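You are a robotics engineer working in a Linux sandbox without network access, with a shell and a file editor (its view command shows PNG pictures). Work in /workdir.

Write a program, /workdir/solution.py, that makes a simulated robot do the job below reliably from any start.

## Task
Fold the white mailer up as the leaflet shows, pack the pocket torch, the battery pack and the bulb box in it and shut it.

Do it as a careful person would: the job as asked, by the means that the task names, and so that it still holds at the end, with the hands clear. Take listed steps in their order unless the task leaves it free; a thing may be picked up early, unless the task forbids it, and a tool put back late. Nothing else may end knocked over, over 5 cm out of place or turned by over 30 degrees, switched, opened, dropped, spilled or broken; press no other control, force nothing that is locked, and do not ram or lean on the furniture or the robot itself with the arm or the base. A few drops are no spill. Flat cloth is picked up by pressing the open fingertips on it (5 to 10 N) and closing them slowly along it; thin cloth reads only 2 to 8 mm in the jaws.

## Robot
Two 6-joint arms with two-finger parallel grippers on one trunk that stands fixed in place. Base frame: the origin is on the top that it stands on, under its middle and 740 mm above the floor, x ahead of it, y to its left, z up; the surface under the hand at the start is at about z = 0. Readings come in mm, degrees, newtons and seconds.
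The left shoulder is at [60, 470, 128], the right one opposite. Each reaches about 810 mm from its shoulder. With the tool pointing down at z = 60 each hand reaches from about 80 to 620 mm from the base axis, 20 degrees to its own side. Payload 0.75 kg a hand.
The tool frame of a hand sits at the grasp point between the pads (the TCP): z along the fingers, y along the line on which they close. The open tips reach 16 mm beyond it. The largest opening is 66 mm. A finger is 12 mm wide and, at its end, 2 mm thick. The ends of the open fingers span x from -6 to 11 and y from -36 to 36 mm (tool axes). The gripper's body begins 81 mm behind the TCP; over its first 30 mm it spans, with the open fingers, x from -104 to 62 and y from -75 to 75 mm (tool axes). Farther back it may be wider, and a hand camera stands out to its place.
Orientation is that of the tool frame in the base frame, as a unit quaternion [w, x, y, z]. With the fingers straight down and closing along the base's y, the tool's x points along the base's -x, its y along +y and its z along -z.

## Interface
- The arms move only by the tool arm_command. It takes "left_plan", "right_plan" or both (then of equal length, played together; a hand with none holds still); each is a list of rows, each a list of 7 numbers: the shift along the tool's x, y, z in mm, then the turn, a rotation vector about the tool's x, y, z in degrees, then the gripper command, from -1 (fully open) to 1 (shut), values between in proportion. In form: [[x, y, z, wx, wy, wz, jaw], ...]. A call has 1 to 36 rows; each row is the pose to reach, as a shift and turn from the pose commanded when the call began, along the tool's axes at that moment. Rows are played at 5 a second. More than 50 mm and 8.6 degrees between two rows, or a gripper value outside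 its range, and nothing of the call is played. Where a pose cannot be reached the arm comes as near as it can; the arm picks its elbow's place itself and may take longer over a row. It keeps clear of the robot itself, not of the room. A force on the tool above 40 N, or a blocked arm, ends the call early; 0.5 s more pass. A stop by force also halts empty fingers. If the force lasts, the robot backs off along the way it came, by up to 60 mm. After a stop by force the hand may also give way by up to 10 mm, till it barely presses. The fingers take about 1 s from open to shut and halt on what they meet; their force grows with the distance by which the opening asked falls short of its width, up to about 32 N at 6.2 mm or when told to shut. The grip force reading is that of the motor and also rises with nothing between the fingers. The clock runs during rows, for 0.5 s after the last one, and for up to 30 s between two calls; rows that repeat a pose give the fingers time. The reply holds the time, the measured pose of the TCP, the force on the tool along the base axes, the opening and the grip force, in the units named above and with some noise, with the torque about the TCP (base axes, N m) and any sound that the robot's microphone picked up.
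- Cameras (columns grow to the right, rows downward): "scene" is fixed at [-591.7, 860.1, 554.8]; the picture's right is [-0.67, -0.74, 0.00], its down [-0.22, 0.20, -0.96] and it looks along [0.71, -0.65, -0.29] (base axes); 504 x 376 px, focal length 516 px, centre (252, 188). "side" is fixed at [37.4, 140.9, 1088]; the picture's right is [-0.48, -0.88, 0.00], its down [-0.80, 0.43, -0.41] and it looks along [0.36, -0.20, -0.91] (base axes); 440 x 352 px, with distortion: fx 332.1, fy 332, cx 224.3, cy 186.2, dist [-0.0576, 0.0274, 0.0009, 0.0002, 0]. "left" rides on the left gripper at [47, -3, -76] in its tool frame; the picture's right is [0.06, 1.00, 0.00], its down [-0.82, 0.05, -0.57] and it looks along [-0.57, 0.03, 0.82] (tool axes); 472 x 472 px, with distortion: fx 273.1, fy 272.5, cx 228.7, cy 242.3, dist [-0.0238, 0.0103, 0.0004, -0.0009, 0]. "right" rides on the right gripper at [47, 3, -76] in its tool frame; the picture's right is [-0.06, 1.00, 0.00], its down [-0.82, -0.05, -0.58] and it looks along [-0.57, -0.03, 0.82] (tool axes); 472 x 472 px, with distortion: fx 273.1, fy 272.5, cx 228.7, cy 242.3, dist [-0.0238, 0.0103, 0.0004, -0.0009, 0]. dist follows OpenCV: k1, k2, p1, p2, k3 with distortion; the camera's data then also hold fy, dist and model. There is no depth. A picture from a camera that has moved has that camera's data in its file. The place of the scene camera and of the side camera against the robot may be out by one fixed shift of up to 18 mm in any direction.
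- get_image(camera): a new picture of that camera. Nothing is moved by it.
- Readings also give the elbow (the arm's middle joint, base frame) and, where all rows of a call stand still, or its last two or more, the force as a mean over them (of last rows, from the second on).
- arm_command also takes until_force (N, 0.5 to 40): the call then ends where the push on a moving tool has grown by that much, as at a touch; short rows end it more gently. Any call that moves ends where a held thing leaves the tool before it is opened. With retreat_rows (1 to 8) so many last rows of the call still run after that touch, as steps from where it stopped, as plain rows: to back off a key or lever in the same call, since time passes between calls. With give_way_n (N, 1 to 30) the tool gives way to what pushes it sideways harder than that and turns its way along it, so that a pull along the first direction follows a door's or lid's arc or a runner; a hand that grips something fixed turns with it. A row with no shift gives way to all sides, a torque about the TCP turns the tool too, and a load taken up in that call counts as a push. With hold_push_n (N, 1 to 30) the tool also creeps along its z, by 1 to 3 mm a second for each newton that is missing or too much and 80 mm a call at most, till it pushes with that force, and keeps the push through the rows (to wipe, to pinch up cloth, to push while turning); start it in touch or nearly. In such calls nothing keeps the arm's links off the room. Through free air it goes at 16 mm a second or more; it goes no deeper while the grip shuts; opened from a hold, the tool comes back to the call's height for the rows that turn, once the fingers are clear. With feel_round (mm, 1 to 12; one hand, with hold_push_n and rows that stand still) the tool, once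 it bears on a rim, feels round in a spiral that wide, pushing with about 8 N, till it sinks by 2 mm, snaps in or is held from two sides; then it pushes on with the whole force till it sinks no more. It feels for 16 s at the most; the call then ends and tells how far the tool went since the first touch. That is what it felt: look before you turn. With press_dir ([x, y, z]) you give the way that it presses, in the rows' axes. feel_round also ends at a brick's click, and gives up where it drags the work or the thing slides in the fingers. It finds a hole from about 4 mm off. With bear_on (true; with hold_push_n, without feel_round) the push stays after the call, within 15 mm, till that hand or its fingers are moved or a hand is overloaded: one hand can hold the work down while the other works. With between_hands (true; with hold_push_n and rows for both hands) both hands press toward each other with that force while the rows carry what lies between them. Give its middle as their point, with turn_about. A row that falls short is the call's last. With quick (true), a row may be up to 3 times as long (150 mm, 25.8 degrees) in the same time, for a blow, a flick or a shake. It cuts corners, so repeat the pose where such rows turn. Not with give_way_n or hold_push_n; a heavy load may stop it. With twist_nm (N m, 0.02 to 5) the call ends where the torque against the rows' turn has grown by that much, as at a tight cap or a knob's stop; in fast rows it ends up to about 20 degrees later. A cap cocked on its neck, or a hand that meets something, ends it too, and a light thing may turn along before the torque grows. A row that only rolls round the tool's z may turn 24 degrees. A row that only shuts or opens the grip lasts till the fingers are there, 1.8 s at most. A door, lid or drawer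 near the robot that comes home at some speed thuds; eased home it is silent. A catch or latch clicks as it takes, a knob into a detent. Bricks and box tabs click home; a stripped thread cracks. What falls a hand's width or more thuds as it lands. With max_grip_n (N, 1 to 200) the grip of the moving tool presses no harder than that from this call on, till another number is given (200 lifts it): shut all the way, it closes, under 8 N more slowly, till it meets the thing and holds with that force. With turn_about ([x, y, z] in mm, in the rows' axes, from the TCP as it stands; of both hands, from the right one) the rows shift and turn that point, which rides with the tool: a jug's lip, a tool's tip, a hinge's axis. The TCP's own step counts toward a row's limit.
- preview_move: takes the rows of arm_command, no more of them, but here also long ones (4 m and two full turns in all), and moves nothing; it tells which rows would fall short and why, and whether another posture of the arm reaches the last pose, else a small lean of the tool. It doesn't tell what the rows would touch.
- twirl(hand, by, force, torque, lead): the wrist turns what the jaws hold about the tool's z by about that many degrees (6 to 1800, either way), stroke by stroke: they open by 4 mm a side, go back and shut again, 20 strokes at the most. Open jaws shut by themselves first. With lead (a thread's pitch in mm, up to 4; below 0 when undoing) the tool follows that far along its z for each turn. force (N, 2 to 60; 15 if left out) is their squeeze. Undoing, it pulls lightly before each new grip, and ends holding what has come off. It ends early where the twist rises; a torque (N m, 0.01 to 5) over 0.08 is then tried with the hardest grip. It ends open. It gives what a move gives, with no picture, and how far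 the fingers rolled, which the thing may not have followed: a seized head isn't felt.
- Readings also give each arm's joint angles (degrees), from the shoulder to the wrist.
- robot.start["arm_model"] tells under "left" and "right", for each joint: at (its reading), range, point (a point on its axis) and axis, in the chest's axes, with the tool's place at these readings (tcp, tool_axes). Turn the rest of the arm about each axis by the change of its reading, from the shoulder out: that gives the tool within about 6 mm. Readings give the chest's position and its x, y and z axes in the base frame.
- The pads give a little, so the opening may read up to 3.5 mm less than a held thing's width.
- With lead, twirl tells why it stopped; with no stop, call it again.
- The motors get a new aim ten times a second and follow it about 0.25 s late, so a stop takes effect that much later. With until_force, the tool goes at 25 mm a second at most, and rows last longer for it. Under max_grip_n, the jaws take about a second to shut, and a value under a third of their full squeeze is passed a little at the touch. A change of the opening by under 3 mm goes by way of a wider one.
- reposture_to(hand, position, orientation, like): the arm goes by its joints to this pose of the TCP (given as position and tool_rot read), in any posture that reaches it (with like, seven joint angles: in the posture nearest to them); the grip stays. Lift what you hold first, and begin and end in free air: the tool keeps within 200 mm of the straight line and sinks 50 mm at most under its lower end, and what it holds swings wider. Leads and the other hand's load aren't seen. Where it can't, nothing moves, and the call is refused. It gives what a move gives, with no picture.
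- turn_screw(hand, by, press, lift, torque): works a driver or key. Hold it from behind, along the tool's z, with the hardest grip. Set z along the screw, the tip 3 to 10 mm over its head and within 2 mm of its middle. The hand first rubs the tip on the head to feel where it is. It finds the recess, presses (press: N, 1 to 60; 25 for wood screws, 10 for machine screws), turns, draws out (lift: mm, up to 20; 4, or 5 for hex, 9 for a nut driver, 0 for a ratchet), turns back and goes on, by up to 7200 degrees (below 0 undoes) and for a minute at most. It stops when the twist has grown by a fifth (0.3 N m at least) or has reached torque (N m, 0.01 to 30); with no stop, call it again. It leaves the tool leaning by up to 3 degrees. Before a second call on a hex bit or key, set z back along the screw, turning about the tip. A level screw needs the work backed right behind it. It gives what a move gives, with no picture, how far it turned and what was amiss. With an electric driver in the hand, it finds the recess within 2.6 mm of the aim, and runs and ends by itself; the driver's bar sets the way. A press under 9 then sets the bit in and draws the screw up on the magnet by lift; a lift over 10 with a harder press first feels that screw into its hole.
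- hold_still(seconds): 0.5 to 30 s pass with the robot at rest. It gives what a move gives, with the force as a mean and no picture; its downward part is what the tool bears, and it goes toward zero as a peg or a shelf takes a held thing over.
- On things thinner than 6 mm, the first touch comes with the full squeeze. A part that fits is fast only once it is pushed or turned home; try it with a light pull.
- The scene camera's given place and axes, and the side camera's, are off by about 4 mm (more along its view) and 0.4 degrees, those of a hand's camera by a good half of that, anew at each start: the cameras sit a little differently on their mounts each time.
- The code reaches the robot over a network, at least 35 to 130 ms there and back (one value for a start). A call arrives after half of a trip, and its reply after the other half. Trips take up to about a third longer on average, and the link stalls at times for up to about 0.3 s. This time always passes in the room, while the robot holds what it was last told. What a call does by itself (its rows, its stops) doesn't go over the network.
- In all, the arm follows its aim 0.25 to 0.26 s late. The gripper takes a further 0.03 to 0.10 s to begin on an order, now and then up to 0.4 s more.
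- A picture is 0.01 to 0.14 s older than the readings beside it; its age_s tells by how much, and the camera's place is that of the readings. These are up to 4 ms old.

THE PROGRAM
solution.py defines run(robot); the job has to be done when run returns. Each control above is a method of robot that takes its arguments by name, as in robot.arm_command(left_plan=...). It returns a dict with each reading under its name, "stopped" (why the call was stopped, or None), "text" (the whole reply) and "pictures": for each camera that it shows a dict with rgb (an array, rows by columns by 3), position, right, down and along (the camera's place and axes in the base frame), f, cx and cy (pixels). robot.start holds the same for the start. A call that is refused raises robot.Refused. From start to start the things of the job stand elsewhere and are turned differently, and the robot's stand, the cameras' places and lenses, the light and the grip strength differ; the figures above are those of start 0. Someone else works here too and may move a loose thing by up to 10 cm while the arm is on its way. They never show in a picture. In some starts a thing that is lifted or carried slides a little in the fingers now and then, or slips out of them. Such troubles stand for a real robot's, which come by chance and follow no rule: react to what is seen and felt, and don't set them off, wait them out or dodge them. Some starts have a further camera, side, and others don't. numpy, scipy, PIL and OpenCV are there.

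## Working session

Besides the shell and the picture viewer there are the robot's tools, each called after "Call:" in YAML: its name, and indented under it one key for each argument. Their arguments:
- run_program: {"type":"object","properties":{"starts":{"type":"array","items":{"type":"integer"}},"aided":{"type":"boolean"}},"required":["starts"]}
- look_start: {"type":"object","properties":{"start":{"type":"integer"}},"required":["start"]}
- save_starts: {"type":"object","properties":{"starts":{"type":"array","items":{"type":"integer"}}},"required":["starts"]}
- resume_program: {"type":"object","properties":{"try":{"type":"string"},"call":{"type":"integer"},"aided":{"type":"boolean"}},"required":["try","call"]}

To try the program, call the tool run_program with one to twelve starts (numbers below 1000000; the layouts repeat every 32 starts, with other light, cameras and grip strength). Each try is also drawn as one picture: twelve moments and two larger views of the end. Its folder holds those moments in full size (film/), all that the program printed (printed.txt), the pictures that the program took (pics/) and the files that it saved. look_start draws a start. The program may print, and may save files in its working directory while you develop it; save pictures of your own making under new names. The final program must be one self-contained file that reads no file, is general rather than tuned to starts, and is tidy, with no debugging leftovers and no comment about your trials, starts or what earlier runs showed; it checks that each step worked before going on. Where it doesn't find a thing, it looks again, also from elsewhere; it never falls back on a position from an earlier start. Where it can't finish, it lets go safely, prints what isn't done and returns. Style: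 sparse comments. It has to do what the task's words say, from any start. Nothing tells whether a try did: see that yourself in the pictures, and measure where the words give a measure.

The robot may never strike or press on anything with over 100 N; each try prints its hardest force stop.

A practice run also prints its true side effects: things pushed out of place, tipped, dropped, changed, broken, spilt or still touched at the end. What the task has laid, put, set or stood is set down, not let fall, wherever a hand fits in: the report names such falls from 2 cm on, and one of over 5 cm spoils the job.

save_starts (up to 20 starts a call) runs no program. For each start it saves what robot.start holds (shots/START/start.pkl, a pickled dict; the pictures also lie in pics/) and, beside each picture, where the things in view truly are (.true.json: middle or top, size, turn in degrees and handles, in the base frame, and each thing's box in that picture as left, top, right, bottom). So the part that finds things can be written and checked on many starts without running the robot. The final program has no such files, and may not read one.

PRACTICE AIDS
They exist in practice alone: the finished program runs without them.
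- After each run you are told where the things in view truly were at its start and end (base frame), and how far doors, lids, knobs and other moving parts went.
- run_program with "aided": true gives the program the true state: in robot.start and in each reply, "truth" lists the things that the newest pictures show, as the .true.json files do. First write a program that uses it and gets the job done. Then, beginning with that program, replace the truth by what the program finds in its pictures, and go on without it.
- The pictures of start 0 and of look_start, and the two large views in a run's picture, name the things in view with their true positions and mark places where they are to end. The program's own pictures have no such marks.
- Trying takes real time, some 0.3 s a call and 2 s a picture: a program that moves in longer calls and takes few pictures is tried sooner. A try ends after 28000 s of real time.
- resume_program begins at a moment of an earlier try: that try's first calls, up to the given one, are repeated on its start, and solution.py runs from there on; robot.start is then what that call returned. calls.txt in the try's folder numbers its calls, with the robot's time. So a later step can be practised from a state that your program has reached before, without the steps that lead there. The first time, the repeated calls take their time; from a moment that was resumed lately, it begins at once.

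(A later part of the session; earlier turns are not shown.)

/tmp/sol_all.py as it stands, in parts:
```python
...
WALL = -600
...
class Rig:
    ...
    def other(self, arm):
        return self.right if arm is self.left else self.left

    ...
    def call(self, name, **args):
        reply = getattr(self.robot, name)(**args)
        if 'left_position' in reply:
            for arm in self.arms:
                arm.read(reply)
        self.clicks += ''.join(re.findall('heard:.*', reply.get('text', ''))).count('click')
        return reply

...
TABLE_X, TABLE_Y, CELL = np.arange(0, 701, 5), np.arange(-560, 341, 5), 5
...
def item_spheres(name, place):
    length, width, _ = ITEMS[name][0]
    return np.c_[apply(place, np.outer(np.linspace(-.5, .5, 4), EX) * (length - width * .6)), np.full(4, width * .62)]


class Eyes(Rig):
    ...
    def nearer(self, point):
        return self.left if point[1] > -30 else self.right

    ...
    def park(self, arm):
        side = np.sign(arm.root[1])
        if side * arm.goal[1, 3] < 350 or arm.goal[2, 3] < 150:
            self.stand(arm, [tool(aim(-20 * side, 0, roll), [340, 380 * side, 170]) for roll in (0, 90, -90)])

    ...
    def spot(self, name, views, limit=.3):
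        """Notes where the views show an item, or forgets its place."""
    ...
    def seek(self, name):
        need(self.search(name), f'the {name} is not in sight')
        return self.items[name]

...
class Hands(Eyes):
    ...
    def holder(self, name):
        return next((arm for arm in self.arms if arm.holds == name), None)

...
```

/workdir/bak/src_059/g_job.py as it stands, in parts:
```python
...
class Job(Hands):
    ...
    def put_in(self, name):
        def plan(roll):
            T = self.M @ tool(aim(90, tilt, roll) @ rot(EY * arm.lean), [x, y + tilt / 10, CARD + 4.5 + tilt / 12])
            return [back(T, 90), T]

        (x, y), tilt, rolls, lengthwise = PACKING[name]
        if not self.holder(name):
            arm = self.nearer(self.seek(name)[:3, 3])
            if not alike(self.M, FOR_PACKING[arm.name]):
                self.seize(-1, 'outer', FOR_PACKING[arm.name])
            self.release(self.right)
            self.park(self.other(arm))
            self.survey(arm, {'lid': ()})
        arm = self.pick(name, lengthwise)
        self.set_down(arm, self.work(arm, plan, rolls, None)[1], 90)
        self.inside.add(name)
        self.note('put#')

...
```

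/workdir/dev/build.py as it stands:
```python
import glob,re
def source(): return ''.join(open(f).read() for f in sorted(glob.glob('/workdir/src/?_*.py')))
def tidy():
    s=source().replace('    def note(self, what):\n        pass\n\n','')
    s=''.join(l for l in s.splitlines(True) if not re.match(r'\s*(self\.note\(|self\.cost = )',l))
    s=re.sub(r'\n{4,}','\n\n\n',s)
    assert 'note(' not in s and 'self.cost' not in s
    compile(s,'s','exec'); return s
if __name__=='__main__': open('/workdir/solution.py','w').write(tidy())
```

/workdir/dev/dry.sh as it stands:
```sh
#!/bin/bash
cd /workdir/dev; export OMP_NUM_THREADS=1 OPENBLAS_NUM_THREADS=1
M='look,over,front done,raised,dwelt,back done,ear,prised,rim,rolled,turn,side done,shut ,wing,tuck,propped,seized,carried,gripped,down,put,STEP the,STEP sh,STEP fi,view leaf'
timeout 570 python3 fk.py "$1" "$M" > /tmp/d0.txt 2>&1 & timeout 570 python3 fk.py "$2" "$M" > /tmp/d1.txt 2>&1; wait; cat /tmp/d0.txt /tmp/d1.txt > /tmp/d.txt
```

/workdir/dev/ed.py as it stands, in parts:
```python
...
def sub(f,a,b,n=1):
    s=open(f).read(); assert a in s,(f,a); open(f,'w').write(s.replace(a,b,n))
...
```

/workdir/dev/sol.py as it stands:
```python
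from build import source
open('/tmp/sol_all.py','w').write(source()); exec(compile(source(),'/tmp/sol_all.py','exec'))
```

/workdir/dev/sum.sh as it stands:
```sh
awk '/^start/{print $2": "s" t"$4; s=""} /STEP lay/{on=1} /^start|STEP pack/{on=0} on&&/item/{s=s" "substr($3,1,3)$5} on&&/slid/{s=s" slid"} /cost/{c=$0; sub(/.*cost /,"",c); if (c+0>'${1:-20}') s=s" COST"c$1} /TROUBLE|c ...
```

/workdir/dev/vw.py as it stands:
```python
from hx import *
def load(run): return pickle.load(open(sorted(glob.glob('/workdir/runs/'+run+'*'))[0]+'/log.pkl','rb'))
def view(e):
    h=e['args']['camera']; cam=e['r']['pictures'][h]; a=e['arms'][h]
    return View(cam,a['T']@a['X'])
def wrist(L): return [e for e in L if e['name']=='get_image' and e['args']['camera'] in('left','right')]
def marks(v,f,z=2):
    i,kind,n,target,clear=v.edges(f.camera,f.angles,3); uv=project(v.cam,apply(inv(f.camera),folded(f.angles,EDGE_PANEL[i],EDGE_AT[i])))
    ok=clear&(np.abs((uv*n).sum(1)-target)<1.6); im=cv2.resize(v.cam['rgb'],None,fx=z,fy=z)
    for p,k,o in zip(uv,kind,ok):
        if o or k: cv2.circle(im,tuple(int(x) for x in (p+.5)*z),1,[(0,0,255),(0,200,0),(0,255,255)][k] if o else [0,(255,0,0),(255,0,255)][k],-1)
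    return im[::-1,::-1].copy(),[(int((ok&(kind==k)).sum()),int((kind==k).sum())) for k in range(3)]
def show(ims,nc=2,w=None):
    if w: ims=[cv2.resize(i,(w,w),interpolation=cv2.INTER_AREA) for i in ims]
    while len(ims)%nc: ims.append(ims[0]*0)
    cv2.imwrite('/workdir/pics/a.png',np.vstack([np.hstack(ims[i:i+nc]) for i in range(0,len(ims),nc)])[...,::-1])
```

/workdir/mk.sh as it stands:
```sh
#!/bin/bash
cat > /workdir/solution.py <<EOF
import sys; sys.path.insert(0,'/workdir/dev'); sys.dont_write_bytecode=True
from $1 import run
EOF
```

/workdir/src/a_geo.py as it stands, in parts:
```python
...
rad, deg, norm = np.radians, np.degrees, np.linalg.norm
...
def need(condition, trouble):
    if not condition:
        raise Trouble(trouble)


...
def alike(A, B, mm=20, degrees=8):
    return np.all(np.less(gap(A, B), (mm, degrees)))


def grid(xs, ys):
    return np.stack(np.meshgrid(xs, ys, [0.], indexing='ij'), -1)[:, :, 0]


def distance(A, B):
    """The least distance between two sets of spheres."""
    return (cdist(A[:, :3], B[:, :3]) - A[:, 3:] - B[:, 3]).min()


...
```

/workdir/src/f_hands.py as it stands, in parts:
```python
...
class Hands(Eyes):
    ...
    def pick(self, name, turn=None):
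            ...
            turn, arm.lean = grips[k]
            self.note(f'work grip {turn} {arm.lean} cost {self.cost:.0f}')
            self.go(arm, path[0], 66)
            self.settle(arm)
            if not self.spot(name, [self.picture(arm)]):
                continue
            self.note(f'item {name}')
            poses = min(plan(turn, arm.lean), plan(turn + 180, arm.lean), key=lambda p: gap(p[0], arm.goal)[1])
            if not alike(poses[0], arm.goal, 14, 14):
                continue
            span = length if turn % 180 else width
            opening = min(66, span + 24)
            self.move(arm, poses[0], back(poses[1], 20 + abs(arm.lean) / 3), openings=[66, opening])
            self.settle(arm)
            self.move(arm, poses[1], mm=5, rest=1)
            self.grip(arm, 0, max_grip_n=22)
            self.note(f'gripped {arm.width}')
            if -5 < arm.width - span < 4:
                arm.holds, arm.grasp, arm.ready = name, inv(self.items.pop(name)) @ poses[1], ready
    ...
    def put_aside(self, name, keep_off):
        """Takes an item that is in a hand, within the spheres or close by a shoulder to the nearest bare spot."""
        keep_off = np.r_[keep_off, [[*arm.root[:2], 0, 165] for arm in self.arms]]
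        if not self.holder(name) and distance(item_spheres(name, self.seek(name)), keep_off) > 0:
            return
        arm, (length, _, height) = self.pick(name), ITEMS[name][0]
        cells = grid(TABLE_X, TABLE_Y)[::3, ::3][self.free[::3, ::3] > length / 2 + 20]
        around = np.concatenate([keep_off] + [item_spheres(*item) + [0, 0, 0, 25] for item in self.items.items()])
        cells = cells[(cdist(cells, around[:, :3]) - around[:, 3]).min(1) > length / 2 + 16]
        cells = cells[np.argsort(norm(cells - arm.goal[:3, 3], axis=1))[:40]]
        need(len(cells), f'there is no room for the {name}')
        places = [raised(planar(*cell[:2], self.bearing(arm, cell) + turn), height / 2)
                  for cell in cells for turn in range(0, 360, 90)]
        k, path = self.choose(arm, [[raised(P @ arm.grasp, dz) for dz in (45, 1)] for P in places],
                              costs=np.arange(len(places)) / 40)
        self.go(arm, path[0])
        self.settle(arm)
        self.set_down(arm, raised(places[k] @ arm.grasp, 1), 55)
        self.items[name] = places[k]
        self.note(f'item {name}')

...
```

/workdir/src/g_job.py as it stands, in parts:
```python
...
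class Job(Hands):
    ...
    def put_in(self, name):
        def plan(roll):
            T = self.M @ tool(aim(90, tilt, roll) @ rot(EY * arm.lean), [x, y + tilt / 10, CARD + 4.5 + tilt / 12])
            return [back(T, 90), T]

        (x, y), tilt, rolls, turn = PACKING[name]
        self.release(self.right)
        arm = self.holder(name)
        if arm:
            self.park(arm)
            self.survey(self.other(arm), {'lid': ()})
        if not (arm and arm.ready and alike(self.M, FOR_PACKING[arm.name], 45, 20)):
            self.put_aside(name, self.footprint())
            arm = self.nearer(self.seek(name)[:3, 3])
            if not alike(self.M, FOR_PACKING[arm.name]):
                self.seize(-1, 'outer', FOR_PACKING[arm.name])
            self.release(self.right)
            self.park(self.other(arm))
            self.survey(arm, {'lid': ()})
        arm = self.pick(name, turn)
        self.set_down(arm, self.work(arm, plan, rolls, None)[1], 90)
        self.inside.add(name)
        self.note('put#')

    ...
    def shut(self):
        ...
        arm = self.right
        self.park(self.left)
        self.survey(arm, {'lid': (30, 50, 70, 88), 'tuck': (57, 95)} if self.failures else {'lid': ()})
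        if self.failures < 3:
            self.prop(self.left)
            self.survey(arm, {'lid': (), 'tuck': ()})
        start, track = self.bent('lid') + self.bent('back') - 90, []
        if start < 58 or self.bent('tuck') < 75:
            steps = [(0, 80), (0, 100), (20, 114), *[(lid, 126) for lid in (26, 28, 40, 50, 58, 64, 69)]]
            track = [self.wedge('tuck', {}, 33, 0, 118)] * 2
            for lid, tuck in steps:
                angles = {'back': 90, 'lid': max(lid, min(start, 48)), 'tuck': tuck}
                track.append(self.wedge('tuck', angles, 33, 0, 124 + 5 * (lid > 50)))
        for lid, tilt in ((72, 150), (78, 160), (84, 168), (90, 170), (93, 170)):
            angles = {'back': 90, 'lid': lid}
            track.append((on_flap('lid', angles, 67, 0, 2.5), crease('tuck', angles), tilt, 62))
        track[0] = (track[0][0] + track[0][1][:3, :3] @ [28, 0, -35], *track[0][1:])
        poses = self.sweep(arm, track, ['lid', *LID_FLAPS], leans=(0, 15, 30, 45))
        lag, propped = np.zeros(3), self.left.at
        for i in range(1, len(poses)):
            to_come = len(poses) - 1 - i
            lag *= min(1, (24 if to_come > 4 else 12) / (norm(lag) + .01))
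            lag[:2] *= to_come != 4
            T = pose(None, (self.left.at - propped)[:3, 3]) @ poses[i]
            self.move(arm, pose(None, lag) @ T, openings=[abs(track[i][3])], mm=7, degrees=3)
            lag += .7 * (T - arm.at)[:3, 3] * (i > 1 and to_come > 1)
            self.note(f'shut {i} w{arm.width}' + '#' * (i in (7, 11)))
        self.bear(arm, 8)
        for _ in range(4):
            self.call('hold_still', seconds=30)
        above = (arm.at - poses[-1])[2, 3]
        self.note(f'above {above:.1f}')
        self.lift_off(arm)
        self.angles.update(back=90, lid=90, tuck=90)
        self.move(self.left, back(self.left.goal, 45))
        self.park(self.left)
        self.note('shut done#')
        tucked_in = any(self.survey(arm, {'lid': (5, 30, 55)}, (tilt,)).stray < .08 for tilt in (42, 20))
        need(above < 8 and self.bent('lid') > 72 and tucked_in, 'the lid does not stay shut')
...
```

```bash
cd /workdir/dev; python3 ah.py 06 07 08 2>&1 | tail -50; ls ../runs | tail -40 | tr '\n' ' '; cat hx.py | head -80; cat res.py full.py
```

```text
062 205  -4/ +1:116:25  -1/ +1:123:28  +5/ -3:134:33  +5/ -4:136:42  -0/ -4:133:50  +1/ +0:127:60  +0/ +1:134:68 end 88.9
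062 206  -9/ +5:106:43  -5/ +3:120:43  +8/ -3:134:40  +8/ -6:135:46  +7/ -5:134:54  +5/ -3:133:61  +2/ -2:133:67 end 90.3
062 208  -6/ +2:113:32  -4/ +4:116:36  -4/ +4:116:47  -3/ +5:116:58  -2/ +4:116:63  -3/ +2:116:68  -3/ +3:116:73 end 91.4
062 216  -4/ +3:116:34  -2/ +1:121:34  +0/ -1:124:42  +5/ -5:131:46  +5/ -6:141:55  +4/ -3:129:61  +4/ -2:128:66 end 91.4
062 217  -6/ +5:115:39  -3/ +3:122:39  +4/ -3:132:39  +6/ -4:132:48  +3/ -4:128:55  +3/ -3:128:63  +3/ -2:128:68 end 91.4
062 218 -11/ +8:95:48  -9/ +6:98:52  -9/ +7:103:58 -13/ +3:103:58  +1/ +3:125:63  +7/ -1:134:64  +7/ -2:134:68 end 91.4
062 219  -6/ +3:110:30  -2/ +2:118:32  -1/ +1:120:42  +2/ -1:124:49  -0/ -4:122:54  +0/ -3:122:61  +0/ -1:121:68 end 91.4
062 220  -8/ +5:100:38 -13/ +8:87:39  +2/ +4:120:51  +3/ +1:121:58  +6/ -2:121:60  +8/ -1:124:66  +9/ -2:126:71 end 91.4
062 221  -4/ +4:116:34  -4/ +4:116:36  -5/ +2:116:47  -4/ +4:116:58  -4/ +4:116:64  -4/ +3:116:69  -4/ +2:116:74 end 91.4
072 294  -5/ +2:115:26  -1/ +0:123:28  +1/ -2:126:36  +1/ -3:127:45  +3/ -4:129:51  +2/ +0:127:62  +2/ +0:127:67 end 91.4
072 297 -10/ +7:99:44  -6/ +4:112:44  -4/ +3:116:56 +11/ -3:134:47 +11/ -7:138:51 +10/ -4:138:59  +2/ -2:139:65 end 87.3
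072 298  -6/ +5:111:35  -2/ +2:121:36  +3/ -3:130:40  +7/ -5:134:45  +3/ -5:124:53  +4/ -2:130:62  +2/ -1:126:68 end 90.7
072 318  -3/ +4:117:28  -1/ +0:123:29  +3/ -3:130:34  +3/ -3:130:44  +2/ -3:130:52  +3/ -2:132:60  +2/ -0:131:66 end 90.4
076 297  -7/ +4:108:39  -3/ +1:120:39  +3/ +1:126:43 +11/ -6:139:45  +6/ -4:134:54  +4/ -2:128:60  +2/ -2:135:66 end 89.4
078 416 -11/ +7:96:46  -7/ +8:108:49  +2/ +4:124:49 +15/ -7:141:43 +13/ -8:140:49  +9/ -6:138:55  +0/ -2:138:62 end 87.2
078 423 -10/ +6:106:41  -6/ +4:118:41 +12/ -4:140:35 +11/ -5:139:43  +4/ -4:137:50  +2/ -3:137:56  +0/ -2:131:61 end 87.6
078 433  -5/ +2:112:34  -3/ +2:119:35  +0/ +1:123:44  +6/ -3:132:47  +2/ -5:127:53  +2/ -4:126:60  +2/ -2:126:67 end 91.4
078 434  -5/ +5:116:37  -5/ +4:116:37  -6/ +1:116:49  -5/ +5:116:58  -6/ +4:116:65  -5/ +4:116:72  -5/ +4:116:77 end 91.4
078 437  -1/ +1:124:27  -1/ -1:126:28  -0/ -0:126:38  -1/ -1:126:47  -2/ -3:126:54  +1/ +0:130:63  +1/ +2:125:68 end 91.4
077_start437 077_start438 077_start439 077_start447 078_start416 078_start423 078_start433 078_start434 078_start437 079_start437 080_start437 081_start437 082_start437 083_start423 084_start434 085_start513 085_start515 085_start516 085_start517 085_start518 085_start520 085_start521 085_start522 085_start523 085_start524 085_start525 085_start526 086_start416 087_start528 087_start533 087_start536 087_start537 087_start538 087_start539 087_start540 087_start541 087_start542 087_start544 087_start547 087_start551 from sol import *
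import pickle,glob,time,os
np.set_printoptions(suppress=True,precision=1,linewidth=250)
NM={'front wall':'front','back wall':'back','lid':'lid','tuck flap':'tuck'}
for a,t in (('left','-'),('right','+')):
    NM.update({f'{a} back ear':'back ear'+t,f'{a} front ear':'front ear'+t,f'{a} lid wing':'wing'+t,f'{a} outer wall':'outer'+t,f'{a} wall top':'rim'+t,f'{a} inner wall':'inner'+t})
def SH(n): return n.replace('back ear','be').replace('front ear','fe').replace('outer','o').replace('inner','i').replace('rim','r').replace('wing','w')
def S(v): return '('+','.join(str(int(round(x))) for x in v)+')'
def out(*a):
    with open('dbg.txt','a') as f: print(*a,file=f)
def truth(r,name='white mailer'):
    t=[t for t in r.get('truth',[]) if t['name']==name]; return t[0] if t else None
def tangles(r): return {NM[t['name'][13:]]:t['now'] for t in r.get('truth',[]) if t['name'][13:] in NM}
def tpose(r,name='white mailer'):
    m=truth(r,name); return planar(*m['centre'][:2],m['yaw']) if m else None
class Dev(Job):
    def __init__(s,robot):
        s.log=[]; s.n=0; s.ta={}; s.shown={}; s.last=None; s.tag=''; s.ti={}; s.clock=0; s.marks=True; super().__init__(robot)
    def call(s,name,**k):
        r=super().call(name,**k); s.n+=1; s.ta.update(tangles(r)); s.clock=r.get('clock',s.clock)
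        s.ti.update({t['name']:t for t in r.get('truth',[]) if t['name'] in ITEMS})
        if 'hand' in k: s.last=k['hand']
        for h in ('left','right'):
            if h+'_plan' in k: s.last=h
        s.log.append(dict(n=s.n,name=name,args=k if name!='arm_command' else None,r=r,M=s.M,ang=dict(s.angles),ta=dict(s.ta),tag=s.tag,arms={a.name:dict(q=a.q,want=a.want,off=a.offset,X=a.mount,X0=a.given_mount,T=a.at,width=a.width) for a in s.arms}))
        t=r.get('text','')
        snd=[l for l in t.split('\n') if any(w in l for w in ('sound','heard','click','thud','short by','out of reach'))]
        if r.get('stopped') or snd: out(f'  {s.n} !!',r.get('stopped') or '',*[l[:150] for l in snd])
        return r
    def note(s,what):
        s.tag=what.strip('#')
        if what.endswith('#'): s.call('get_image',camera=getattr(s,'cam','scene'))
        r=s.log[-1]['r'] if s.log else {}; o=f'{s.n:3d} {s.tag}:'
        if getattr(s,'quiet',None) and what.startswith(s.quiet): return
        for k,v in sorted(s.ta.items()):
            if abs(v-s.shown.get(k,0))>1.5: o+=f' {SH(k)}={v:.0f}'; s.shown[k]=v
        m=truth(r)
        if m and s.M is not None: o+=f" M{S([*apply(inv(s.M),m['centre'])[:2],wrap(m['yaw']-yaw_of(s.M))])}"+(f" t{m['tilt']}" if m['tilt'] else '')
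        if s.last and s.M is not None and not what.startswith(('look','work','view','cal')):
            a=getattr(s,s.last); I=inv(s.M); o+=f' {a.name[0]}{S(apply(I@a.at,[4,0,16]))} e{S(I[:3,:3]@(a.at-a.goal)[:3,3])} F{S(I[:3,:3]@a.force)}'
        if what.startswith(('pris','pinch')): o+=f" g{r.get(s.last+'_gripper_force')}"
        if what.startswith('item'):
            nm=what[5:]; P=s.items.get(nm); t=s.ti.get(nm)
            o=f'{s.n:3d} {s.tag}: '+('none' if P is None else f'{S(P[:2,3])}'+(f" err{S([*apply(inv(P),t['centre'])[:2],wrap(t['yaw']-yaw_of(P))])}" if t else ''))
        if what.startswith(('put','down')):
            o+=' '+' '.join(f"{k[:3]}{S([*apply(inv(s.M),t['centre']),wrap(t['yaw']-yaw_of(s.M)),t['tilt']])}" for k,t in s.ti.items())
        if what.startswith('STEP'):
            s.step=[n for n,_ in Job.steps(s)].index(what[5:])
            o+=f' clock {s.clock:.0f}'
            if s.marks and s.n: s.mark(str(s.n))
        out(o)
    def mark(s,name):
        robot,log=s.robot,s.log; s.robot=None; s.log=[]; pickle.dump(s,open(f'mark_{name}.pkl','wb')); s.robot,s.log=robot,log
    def choose(s,arm,options,around=None,fingers=None,limit=60,costs=None):
        s.cost=99
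        try: return super().choose(arm,options,around,fingers,limit,costs)
        finally:
            if s.cost>float(os.environ.get('WHY',999)):
                m=s.other(arm); A=np.r_[s.fixtures,m.spheres(m.q,'all') if around is None else around]; I=inv(s.M); rows=[]
                for k,poses in enumerate(options):
                    for q in arm.postures(poses[0]):
                        try: p=arm.line(poses,q-arm.offset,25,8)
                        except Trouble as e: rows.append((999,f'      {k} {e} q{S(q)}')); continue
                        c=s.clearance(arm,p,A,fingers); i=c.argmin(); P=arm.spheres(p[i],fingers); D=cdist(P[:,:3],A[:,:3])-P[:,3:]-A[:,3]; a,b=np.unravel_index(D.argmin(),D.shape)
                        f=np.abs(np.diff(p,axis=0)).max(); ro=min(map(arm.room,p)); q5=np.abs(p[:,4]).min()
                        rows.append((max(0,f-14)+max(0,10-ro)+max(0,14-q5)+1.5*max(0,20-c.min()),f'      {k} fast {f:.0f} room {ro:.0f} q5 {q5:.0f} clear {c.min():.0f} at {i}/{len(p)} sph{a} {D.min():.0f} vs {S(apply(I,A[b,:3]))} q{S(p[0])}'))
                for r in sorted(rows)[:int(os.environ.get('TOP',3))]: out(r[1])
    def route(s,arm,q,legs):
        way=super().route(arm,q,legs); w=[arm.want,*way]; short=[legs.get(a.tobytes()+b.tobytes(),0) for a,b in zip(w,w[1:])]
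        if sum(short)>12: out(f'{s.n:3d} ROUTE {arm.name} short {S(short)}',*[S(x) for x in w])
        return way
    def steps(s): return Job.steps(s)[getattr(s,'first',0):getattr(s,'lastt',99)+1]
    def sync(s): s.angles.update(s.ta)
    def save(s):
        for e in s.log:
            if e['name']!='get_image': e['r']={k:v for k,v in e['r'].items() if k!='pictures'}
        pickle.dump(s.log,open('log.pkl','wb'))
def restore(robot,run,name):
    j=pickle.load(open(glob.glob(f'/workdir/runs/{run}*/mark_{name}.pkl')[0],'rb')); j.robot=robot; j.clicks=0
    j.call('hold_still',seconds=.5)
from hx import *
import traceback,json
def run(robot):
    cs=json.load(open('/workdir/dev/res.json'))
    if isinstance(cs,list): cs=min(cs,key=lambda c:abs(c['clock']-robot.start['clock']))
    c=cs; j=restore(robot,c['run'],c['call']); j.marks=True
    try:
        if c.get('code'): exec(c['code'])
        else: j.first=j.step; j.lastt=c['last']; j.do()
    except Exception: out(traceback.format_exc()); raise
    finally: j.save()
from hx import *
import traceback
def run(robot):
    j=Dev(robot)
    try: j.do()
    except Exception: out(traceback.format_exc()); raise
    finally: j.save()
```

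```bash
cd /workdir; ls runs/087_start547 | head; for r in 085_start515 085_start526 087_start544 087_start547; do echo == $r; cat runs/$r/printed.txt | cut -c1-260; done; grep -n -i "stop" runs/087_start544/calls.txt | head -5 | cut -c1-400; sed -n 60,64p runs/087_start544/calls.txt | cut -c1-300
python3 - <<'E'
import json,glob,numpy as np
ys={}
for f in sorted(glob.glob('/workdir/shots/*/pics/*scene*.true.json')+glob.glob('/workdir/shots/*/*scene*.true.json')):
    d=json.load(open(f)); 
    th=d if isinstance(d,list) else d.get('things',d)
    for t in th:
        if isinstance(t,dict) and 'centre' in t: ys.setdefault(t['name'],[]).append(t['centre'][:2])
for k,v in ys.items():
    v=np.array(v); print(k,len(v),v.min(0),v.max(0), np.sort(v[:,1])[:6])
E
```

```text
calls.txt
film
film.png
pics
printed.txt
solution.py
== 085_start515
At laying the blank ready: stopped in row 33 (right hand): the force on the tool passed its limit at 40 N (the readings are from after the stop); the commanded pose is now the measured one
At the left wall: row 1 steps farther than a row can; nothing moved
The mailer is folded, packed and shut.
== 085_start526
At laying the blank ready: a move fell short
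At laying the blank ready: stopped in row 34 (right hand): the force on the tool passed its limit at 41 N (the readings are from after the stop); the commanded pose is now the measured one
The mailer is folded, packed and shut.
== 087_start544
At laying the blank ready: stopped in row 33 (right hand): the force on the tool passed its limit at 40 N (the readings are from after the stop); the commanded pose is now the measured one
At the right wing: the right hand cannot reach [ 235. -129.  172.]
The mailer is folded, packed and shut.
== 087_start547
At laying the blank ready: stopped in row 26 (right hand): the force on the tool passed its limit at 42 N (the readings are from after the stop); the commanded pose is now the measured one
At packing: stopped in row 2 (right hand): the arm was blocked (hand on something outside); the commanded pose is now the measured one
At packing: stopped (right hand): the force on the tool passed its limit at 40 N (the readings are from after the stop); the commanded pose is now the measured one
At packing: stopped (right hand): the force on the tool passed its limit at 40 N (the readings are from after the stop); the commanded pose is now the measured one
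At packing: stopped (right hand): the force on the tool passed its limit at 40 N (the readings are from after the stop); the commanded pose is now the measured one
At packing: stopped (right hand): the force on the tool passed its limit at 40 N (the readings are from after the stop); the commanded pose is now the measured one
Not done: packing, the left wing, the tuck flap, the right wing, the lid, shutting
60 78.9 s arm_command
61 80.9 s reposture_to
62 81.0 s get_image
63 82.5 s arm_command
64 83.6 s arm_command
white mailer 42 [ 175. -313.] [432. -73.] [-313. -313. -313. -280. -280. -274.]
pocket torch 42 [173.  24.] [503. 221.] [24. 24. 51. 51. 51. 51.]
battery pack 42 [ 192. -515.] [ 527. -280.] [-515. -514. -513. -509. -509. -509.]
bulb box 42 [ 198. -521.] [ 581. -287.] [-521. -514. -510. -505. -499. -499.]
lens disc 80 [358. 285.] [408. 435.] [285. 285. 285. 285. 285. 285.]
reflector cup 76 [278. 285.] [328. 435.] [285. 285. 285. 285. 285. 285.]
driver block 31 [453. 390.] [503. 440.] [390. 390. 440. 440. 440. 440.]
alloy thumb nut 52 [433. 330.] [533. 380.] [330. 330. 335. 335. 335. 335.]
lamp module 39 [208. 360.] [258. 435.] [360. 360. 360. 360. 360. 360.]
white mailer left lid wing 10 [  90. -358.] [400.   7.] [-358. -343. -157. -140. -140. -138.]
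white mailer tuck flap 11 [  89. -429.] [472.  76.] [-429. -396. -361. -159.  -85.  -69.]
white mailer lid 12 [ 138. -350.] [396.  14.] [-350. -320. -299. -240. -171. -147.]
white mailer left back ear 10 [ 106. -397.] [387. -56.] [-397. -360. -166. -130. -128. -128.]
white mailer back wall 12 [ 182. -268.] [330. -50.] [-268. -236. -236. -235. -229. -229.]
white mailer left outer wall 13 [ 162. -398.] [347. -80.] [-398. -398. -392. -325. -312. -270.]
white mailer left wall top 14 [ 137. -432.] [372. -45.] [-432. -432. -426. -354. -329. -298.]
white mailer left inner wall 12 [ 112. -465.] [399. -11.] [-465. -459. -383. -329. -326. -255.]
white mailer right front ear 11 [ 143. -405.] [ 436. -113.] [-405. -405. -398. -396. -346. -337.]
white mailer right lid wing 9 [ 217. -362.] [460.  76.] [-362. -313. -297. -157. -157. -113.]
white mailer right back ear 13 [ 219. -344.] [416.  16.] [-344. -344. -344. -312. -301. -288.]
switch cap 2 [438. 285.] [488. 285.] [285. 285.]
white mailer right outer wall 11 [ 164. -352.] [358. -41.] [-352. -352. -346. -332. -324. -324.]
white mailer right wall top 12 [ 160. -387.] [391. -20.] [-387. -387. -370. -350. -350. -327.]
white mailer left front ear 9 [ 131. -403.] [363. -37.] [-403. -403. -379. -362. -310. -121.]
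white mailer front wall 8 [ 146. -396.] [ 342. -104.] [-396. -327. -297. -297. -229. -211.]
white mailer right inner wall 12 [ 206. -421.] [422.   2.] [-421. -421. -421. -385. -369. -359.]
work light leaflet 1 [646. 565.] [646. 565.] [565.]
mailer leaflet 2 [ 556. -115.] [ 556. -115.] [-115. -115.]
```

```bash
cd /workdir; ls runs/087_start547/film; ls runs/087_start547/pics | tail -24 | tr '\n' ' '; tail -30 runs/087_start547/calls.txt | tr '\n' ';'; cat dev/pp.py
```

```text
00_0s.png
01_30s.png
02_63s.png
03_99s.png
04_142s.png
05_199s.png
06_281s.png
07_395s.png
08_545s.png
09_644s.png
10_759s.png
11_846s.png
464_right.json 464_right.png 474_left.json 474_left.png 479_left.json 479_left.png 488_left.json 488_left.png 500_right.json 500_right.png 505_right.json 505_right.png 514_right.json 514_right.png 518_right.json 518_right.png 531_right.json 531_right.png 539_right.json 539_right.png 547_right.json 547_right.png 555_right.json 555_right.png 481 808.3 s reposture_to;482 809.1 s arm_command;483 810.7 s arm_command;484 813.0 s reposture_to;485 813.1 s get_image;486 816.1 s reposture_to;487 817.0 s reposture_to;488 817.8 s arm_command;489 818.7 s reposture_to;490 819.6 s arm_command;491 821.2 s arm_command;492 823.8 s reposture_to;493 823.9 s get_image;494 826.6 s reposture_to;495 827.5 s reposture_to;496 828.3 s arm_command;497 829.2 s reposture_to;498 830.0 s arm_command;499 831.8 s arm_command;500 834.4 s reposture_to;501 834.5 s get_image;502 837.5 s reposture_to;503 838.3 s reposture_to;504 839.2 s arm_command;505 840.1 s reposture_to;506 840.9 s arm_command;507 842.5 s arm_command;508 843.4 s arm_command;509 844.2 s arm_command;510 845.6 s arm_command;import cv2,numpy as np,glob,sys
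run=glob.glob(f'/workdir/runs/{sys.argv[1]}*')[0]; w=int(sys.argv[3]); nc=int(sys.argv[4])
F=sorted(glob.glob(run+'/pics/*.png'),key=lambda p:int(p.split('/')[-1].split('_')[0])); ims=[]
for f in (eval('F'+sys.argv[2]) if sys.argv[2][0]=='[' else [f for f in F if f.split('/')[-1].split('_')[0] in sys.argv[2].split(',')]):
    im=cv2.resize(cv2.imread(f)[::-1,::-1].copy(),(w,w),interpolation=cv2.INTER_AREA); cv2.putText(im,f.split('/')[-1][:-4],(5,16),0,.5,(0,0,255),2); ims.append(im)
while len(ims)%nc: ims.append(ims[0]*0)
cv2.imwrite('/workdir/pics/b.png',np.vstack([np.hstack(ims[i:i+nc]) for i in range(0,len(ims),nc)]))
```

View /workdir/runs/087_start547/film.png

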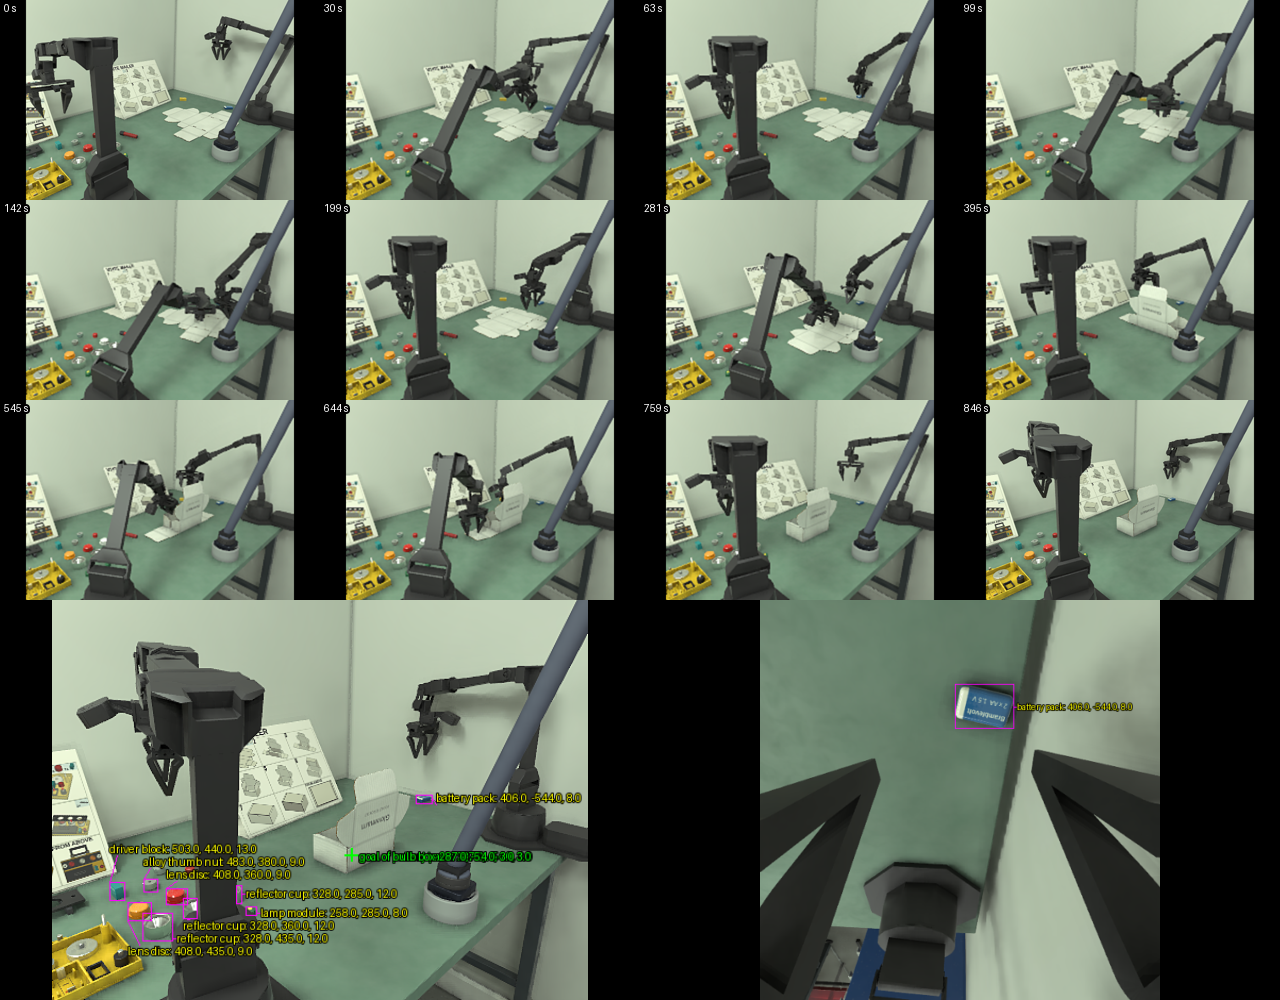

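```bash
cd /workdir/dev; cat ed.py; python3 - <<'E'
from ed import *
sub(J,"steps = [(0, 80), (0, 100), (20, 114), *[(lid, 126) for lid in (26, 28, 40, 50, 58, 64, 69)]]",
      "steps = [(0, 80), (0, 100), (20, 114), *[(lid, 122) for lid in (26, 28, 40, 50, 58, 64, 69)]]")
sub(J,"lag *= min(1, (24 if to_come > 4 else 12) / (norm(lag) + .01))","lag *= min(1, (26 if to_come > 4 else 12) / (norm(lag) + .01))")
sub(J,"""            lag += .7 * (T - arm.at)[:3, 3] * (i > 1 and to_come > 1)
""","""            short = (T - arm.at)[:3, 3]
            # the push eases off once the flap has given way: bent too far, it would not hold the lid down
            lag[:2] *= np.interp(short @ (self.M @ track[i][1])[:3, 0], (-6, 1), (1, 0)) if to_come > 4 else 1
            lag += .7 * short * (i > 1 and to_come > 1)
""")
sub(J,"""        for _ in range(4):
            self.call('hold_still', seconds=30)
""","""        self.call('hold_still', seconds=30)
""")
sub(H,"""            arm = self.nearer(self.seek(name)[:3, 3])
            mate = self.other(arm)
            self.park(mate)
""","""            arm = self.nearer(self.seek(name)[:3, 3])
            need(not ready or self.items[name][1, 3] > WALL + 84, f'the {name} lies too near the wall')
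            mate = self.other(arm)
            self.park(mate)
""")
sub(H,"""            if not alike(poses[0], arm.goal, 14, 14):
                continue
""","""            if not alike(poses[0], arm.goal, 14, 14):
                continue
""")
sub(H,'''"""Takes an item that is in a hand, within the spheres or close by a shoulder to the nearest bare spot."""''',
      '''"""Takes an item that is in a hand, within the spheres, or by a shoulder or the wall to a bare spot nearby."""''')
sub(H,"""        if not self.holder(name) and distance(item_spheres(name, self.seek(name)), keep_off) > 0:
            return
""","""        if not self.holder(name):
            place = self.seek(name)
            if distance(item_spheres(name, place), keep_off) > 0 and place[1, 3] > WALL + 88:
                return
""")
sub(H,"""        cells = grid(TABLE_X, TABLE_Y)[::3, ::3][self.free[::3, ::3] > length / 2 + 20]
""","""        cells = grid(TABLE_X, TABLE_Y)[::3, ::3][(self.free > length / 2 + 20)[::3, ::3] & (TABLE_Y[::3] > WALL + 105)]
""")
E
python3 build.py; cd ..; grep -n "def grid" -A4 src/a_geo.py; grep -n "^ITEMS" -A5 src/*.py; cd dev; timeout 400 ./dry.sh '[5]' '[2]'; sh sum.sh; tail -2 /tmp/d0.txt
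```

```text
S='/workdir/src/'; A,B,C,D,L,H,J=(S+f for f in ('a_geo.py','b_model.py','c_see.py','d_arm.py','e_look.py','f_hands.py','g_job.py'))
def sub(f,a,b,n=1):
    s=open(f).read(); assert a in s,(f,a); open(f,'w').write(s.replace(a,b,n))
def span(f,a,b,new):
    s=open(f).read(); i=s.index(a); k=s.index(b,i+1) if b else len(s); open(f,'w').write(s[:i]+new+s[k:])
114:def grid(xs, ys):
115-    return np.stack(np.meshgrid(xs, ys, [0.], indexing='ij'), -1)[:, :, 0]
116-
117-
118-def distance(A, B):
src/c_see.py:7:ITEMS = {TORCH: ((87, 18, 18), 67, -1, lambda red, blue: (red > .4) & (blue > -.45)),
src/c_see.py-8-         BATTERY: ((52, 30, 16), 44, 1, lambda red, blue: (blue - red > .3) & (blue > .06)),
src/c_see.py-9-         BULB: ((45, 26, 16), 45, 0, lambda red, blue: (blue < -.8) & (np.abs(red) < .45))}
src/c_see.py-10-
src/c_see.py-11-
src/c_see.py-12-def in_sight(eye, angles):
5:  bul(198,-427) bul(270,-485) slid slid slid slid slid COST27:274 COST29:319 COST25:375 COST24:408 t973
2:  bat(231,-447) bat(495,-380) slid slid COST27:218 COST29:262 COST26:318 COST23:351 t901
The mailer is folded, packed and shut.
start 5 time 973 calls 610 cpu 22
```

```bash
cd /workdir; cp solution.py bak/solution_088.py; rm -rf bak/src_088; cp -r src bak/src_088; cat dev/sol.py; ./mk.sh full; cat solution.py
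```

```text
from build import source
open('/tmp/sol_all.py','w').write(source()); exec(compile(source(),'/tmp/sol_all.py','exec'))
import sys; sys.path.insert(0,'/workdir/dev'); sys.dont_write_bytecode=True
from full import run
```

Call:
run_program:
  starts: [537,538,547,515,526,544,416,423,297,218,220,533]
  aided: true

```text
start 537: the program ran to its end; ended at 1135 s after 690 calls; force stops 0; side effects: none; picture: runs/088_start537/film.png
truly, at the start (base frame, mm): white mailer middle [177.0, -226.0, 2.0], turned -64.0 degrees; pocket torch middle [350.0, 54.0, 9.0], turned 78.0 degrees; white mailer inside top [180.0, -225.0, 3.0], turned -64.0 degrees; battery pack middle [272.0, -500.0, 8.0], turned 88.0 degrees; bulb box middle [351.0, -515.0, 8.0], turned 7.0 degrees; lens disc middle [408.0, 435.0, 9.0], turned -90.0 degrees; reflector cup middle [328.0, 435.0, 12.0], turned -90.0 degrees; driver block middle [503.0, 440.0, 13.0], turned -90.0 degrees; lens disc middle [408.0, 360.0, 9.0], turned -90.0 degrees; alloy thumb nut middle [483.0, 380.0, 9.0], turned 90.0 degrees; reflector cup middle [328.0, 360.0, 12.0], turned -90.0 degrees; lamp module middle [258.0, 435.0, 8.0], turned -90.0 degrees; lamp module middle [258.0, 360.0, 8.0], turned -90.0 degrees; lens disc middle [408.0, 285.0, 9.0], turned -90.0 degrees; alloy thumb nut middle [533.0, 335.0, 9.0], turned 90.0 degrees; reflector cup middle [328.0, 285.0, 12.0], turned -90.0 degrees
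truly, at the end (base frame, mm): white mailer middle [318.0, 47.0, 2.0], turned 88.0 degrees; pocket torch middle [292.0, 56.0, 12.0], turned 89.0 degrees; white mailer inside top [314.0, 47.0, 3.0], turned 88.0 degrees; battery pack middle [340.0, 68.0, 11.0], turned 84.0 degrees; bulb box middle [334.0, 6.0, 11.0], turned -2.0 degrees; reflector cup middle [328.0, 360.0, 12.0], turned -90.0 degrees; reflector cup middle [328.0, 435.0, 12.0], turned -90.0 degrees; lens disc middle [408.0, 360.0, 9.0], turned -90.0 degrees; lens disc middle [408.0, 435.0, 9.0], turned -90.0 degrees; reflector cup middle [328.0, 285.0, 12.0], turned -90.0 degrees; lamp module middle [258.0, 360.0, 8.0], turned -90.0 degrees; lens disc middle [408.0, 285.0, 9.0], turned -90.0 degrees; lamp module middle [258.0, 435.0, 8.0], turned -90.0 degrees; alloy thumb nut middle [483.0, 380.0, 9.0], turned 90.0 degrees; lamp module middle [258.0, 285.0, 8.0], turned -90.0 degrees; driver block middle [503.0, 440.0, 13.0], turned -90.0 degrees
truly, parts that move: white mailer back wall turns from 90 (shut) to 0 (open) degrees: -0 at the start, -0.1 to 146.9 on the way, 91.2 at the end; white mailer right back ear turns from 90 (shut) to 0 (open) degrees: 0 at the start, -25.2 to 140.9 on the way, 89.5 at the end; white mailer right outer wall turns from 90 (shut) to 0 (open) degrees: -0 at the start, -0.1 to 90.4 on the way, 89.6 at the end; white mailer lid turns from 90 (shut) to 0 (open) degrees: -0 at the start, -5 to 91.4 on the way, 91.4 at the end; white mailer left back ear turns from 90 (shut) to 0 (open) degrees: 0 at the start, -25.2 to 150.4 on the way, 89.5 at the end; white mailer front wall turns from 90 (shut) to 0 (open) degrees: 0 at the start, 0 to 147.9 on the way, 88.3 at the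 end; white mailer left outer wall turns from 90 (shut) to 0 (open) degrees: -0 at the start, -0.1 to 90.4 on the way, 89.6 at the end; white mailer left lid wing turns from 90 (shut) to 0 (open) degrees: 0 at the start, 0 to 163.7 on the way, 95.3 at the end
The mailer is folded, packed and shut.

start 538: the program ran to its end; ended at 1172 s after 715 calls; force stops 0; side effects: none; picture: runs/088_start538/film.png
truly, at the start (base frame, mm): white mailer middle [319.0, -171.0, 2.0], turned -83.0 degrees; pocket torch middle [246.0, 139.0, 9.0], turned -173.0 degrees; white mailer inside top [323.0, -170.0, 3.0], turned -83.0 degrees; battery pack middle [437.0, -363.0, 8.0], turned -59.0 degrees; bulb box middle [536.0, -498.0, 8.0], turned -103.0 degrees; lens disc middle [408.0, 435.0, 9.0], turned -90.0 degrees; reflector cup middle [328.0, 435.0, 12.0], turned -90.0 degrees; driver block middle [503.0, 440.0, 13.0], turned -90.0 degrees; white mailer right inner wall middle [340.0, -359.0, 2.0], turned to 0.0 degrees (shut 90.0, open 0.0); lens disc middle [408.0, 360.0, 9.0], turned -90.0 degrees; alloy thumb nut middle [483.0, 380.0, 9.0], turned 90.0 degrees; white mailer right wall top middle [337.0, -325.0, 2.0], turned to 0.0 degrees (shut 90.0, open 0.0); reflector cup middle [328.0, 360.0, 12.0], turned -90.0 degrees; white mailer right front ear middle [249.0, -288.0, 2.0], turned to -0.0 degrees (shut 90.0, open 0.0); lamp module middle [258.0, 435.0, 8.0], turned -90.0 degrees; white mailer right outer wall middle [332.0, -290.0, 2.0], turned to -0.0 degrees (shut 90.0, open 0.0)
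truly, at the end (base frame, mm): white mailer middle [315.0, 45.0, 2.0], turned 87.0 degrees; pocket torch middle [289.0, 57.0, 12.0], turned -93.0 degrees; white mailer inside top [311.0, 45.0, 3.0], turned 87.0 degrees; battery pack middle [334.0, 68.0, 11.0], turned -91.0 degrees; bulb box middle [325.0, 4.0, 11.0], turned 177.0 degrees; reflector cup middle [328.0, 360.0, 12.0], turned -90.0 degrees; reflector cup middle [328.0, 435.0, 12.0], turned -90.0 degrees; lens disc middle [408.0, 360.0, 9.0], turned -90.0 degrees; reflector cup middle [328.0, 285.0, 12.0], turned -90.0 degrees; lens disc middle [408.0, 435.0, 9.0], turned -90.0 degrees; lamp module middle [258.0, 360.0, 8.0], turned -90.0 degrees; lamp module middle [258.0, 435.0, 8.0], turned -90.0 degrees; lens disc middle [408.0, 285.0, 9.0], turned -90.0 degrees; lamp module middle [258.0, 285.0, 8.0], turned -90.0 degrees; alloy thumb nut middle [483.0, 380.0, 9.0], turned 90.0 degrees; driver block middle [503.0, 440.0, 13.0], turned -90.0 degrees
truly, parts that move: white mailer right inner wall turns from 90 (shut) to 0 (open) degrees: 0 at the start, 0 to 110.4 on the way, 98.7 at the end; white mailer right wall top turns from 90 (shut) to 0 (open) degrees: 0 at the start, -0.7 to 95.6 on the way, 80.6 at the end; white mailer right front ear turns from 90 (shut) to 0 (open) degrees: -0 at the start, -27.9 to 150.5 on the way, 89.5 at the end; white mailer right outer wall turns from 90 (shut) to 0 (open) degrees: -0 at the start, -0.1 to 90.4 on the way, 89.6 at the end; white mailer front wall turns from 90 (shut) to 0 (open) degrees: 0 at the start, 0 to 147 on the way, 89.1 at the end; white mailer right back ear turns from 90 (shut) to 0 (open) degrees: 0 at the start, -18.1 to 144 on the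 way, 89.5 at the end; white mailer back wall turns from 90 (shut) to 0 (open) degrees: -0 at the start, -0.1 to 144.3 on the way, 91.2 at the end; white mailer left outer wall turns from 90 (shut) to 0 (open) degrees: -0 at the start, -0.1 to 90.4 on the way, 89.6 at the end
The mailer is folded, packed and shut.

start 547: the program ran to its end; ended at 1184 s after 715 calls; force stops 1, the hardest at 42 N; side effects: none; picture: runs/088_start547/film.png
truly, at the start (base frame, mm): white mailer middle [207.0, -201.0, 2.0], turned -90.0 degrees; pocket torch middle [383.0, 174.0, 9.0], turned 20.0 degrees; white mailer inside top [211.0, -201.0, 3.0], turned -90.0 degrees; battery pack middle [245.0, -477.0, 8.0], turned 49.0 degrees; bulb box middle [545.0, -406.0, 8.0], turned 41.0 degrees; lens disc middle [408.0, 435.0, 9.0], turned -90.0 degrees; reflector cup middle [328.0, 435.0, 12.0], turned -90.0 degrees; driver block middle [503.0, 440.0, 13.0], turned -90.0 degrees; lens disc middle [408.0, 360.0, 9.0], turned -90.0 degrees; alloy thumb nut middle [483.0, 380.0, 9.0], turned 90.0 degrees; reflector cup middle [328.0, 360.0, 12.0], turned -90.0 degrees; lamp module middle [258.0, 435.0, 8.0], turned -90.0 degrees; lamp module middle [258.0, 360.0, 8.0], turned -90.0 degrees; lens disc middle [408.0, 285.0, 9.0], turned -90.0 degrees; alloy thumb nut middle [533.0, 335.0, 9.0], turned 90.0 degrees; reflector cup middle [328.0, 285.0, 12.0], turned -90.0 degrees
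truly, at the end (base frame, mm): white mailer middle [327.0, 39.0, 2.0], turned 91.0 degrees; pocket torch middle [302.0, 51.0, 12.0], turned 91.0 degrees; white mailer inside top [323.0, 39.0, 3.0], turned 91.0 degrees; battery pack middle [347.0, 63.0, 11.0], turned 90.0 degrees; bulb box middle [342.0, -1.0, 11.0], turned -179.0 degrees; reflector cup middle [328.0, 360.0, 12.0], turned -90.0 degrees; lens disc middle [408.0, 360.0, 9.0], turned -90.0 degrees; reflector cup middle [328.0, 435.0, 12.0], turned -90.0 degrees; lens disc middle [408.0, 435.0, 9.0], turned -90.0 degrees; reflector cup middle [328.0, 285.0, 12.0], turned -90.0 degrees; lamp module middle [258.0, 360.0, 8.0], turned -90.0 degrees; lens disc middle [408.0, 285.0, 9.0], turned -90.0 degrees; lamp module middle [258.0, 435.0, 8.0], turned -90.0 degrees; alloy thumb nut middle [483.0, 380.0, 9.0], turned 90.0 degrees; lamp module middle [258.0, 285.0, 8.0], turned -90.0 degrees; driver block middle [503.0, 440.0, 13.0], turned -90.0 degrees
truly, parts that move: white mailer back wall turns from 90 (shut) to 0 (open) degrees: -0 at the start, -0.1 to 144.4 on the way, 91.2 at the end; white mailer right back ear turns from 90 (shut) to 0 (open) degrees: 0 at the start, -18.3 to 145.9 on the way, 89.5 at the end; white mailer right outer wall turns from 90 (shut) to 0 (open) degrees: -0 at the start, -0.6 to 90.4 on the way, 89.6 at the end; white mailer right wall top turns from 90 (shut) to 0 (open) degrees: 0 at the start, -0.7 to 97.1 on the way, 80.9 at the end; white mailer lid turns from 90 (shut) to 0 (open) degrees: -0 at the start, -5.8 to 91.4 on the way, 91.4 at the end; white mailer front wall turns from 90 (shut) to 0 (open) degrees: 0 at the start, 0 to 150.8 on the way, 89.1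 at the end; white mailer right lid wing turns from 90 (shut) to 0 (open) degrees: 0 at the start, 0 to 165.4 on the way, 95.8 at the end; white mailer left back ear turns from 90 (shut) to 0 (open) degrees: 0 at the start, -18.3 to 153.2 on the way, 89.5 at the end
At laying the blank ready: stopped in row 30 (right hand): the force on the tool passed its limit at 42 N (the readings are from after the stop); the commanded pose is now the measured one
The mailer is folded, packed and shut.

start 515: the program ran to its end; ended at 1202 s after 760 calls; force stops 1, the hardest at 40 N; side effects: none; picture: runs/088_start515/film.png
truly, at the start (base frame, mm): white mailer middle [207.0, -201.0, 2.0], turned -90.0 degrees; pocket torch middle [383.0, 174.0, 9.0], turned 20.0 degrees; white mailer inside top [211.0, -201.0, 3.0], turned -90.0 degrees; battery pack middle [245.0, -477.0, 8.0], turned 49.0 degrees; bulb box middle [545.0, -406.0, 8.0], turned 41.0 degrees; lens disc middle [408.0, 435.0, 9.0], turned -90.0 degrees; reflector cup middle [328.0, 435.0, 12.0], turned -90.0 degrees; driver block middle [503.0, 440.0, 13.0], turned -90.0 degrees; lens disc middle [408.0, 360.0, 9.0], turned -90.0 degrees; alloy thumb nut middle [483.0, 380.0, 9.0], turned 90.0 degrees; reflector cup middle [328.0, 360.0, 12.0], turned -90.0 degrees; lamp module middle [258.0, 435.0, 8.0], turned -90.0 degrees; lamp module middle [258.0, 360.0, 8.0], turned -90.0 degrees; lens disc middle [408.0, 285.0, 9.0], turned -90.0 degrees; alloy thumb nut middle [533.0, 335.0, 9.0], turned 90.0 degrees; reflector cup middle [328.0, 285.0, 12.0], turned -90.0 degrees
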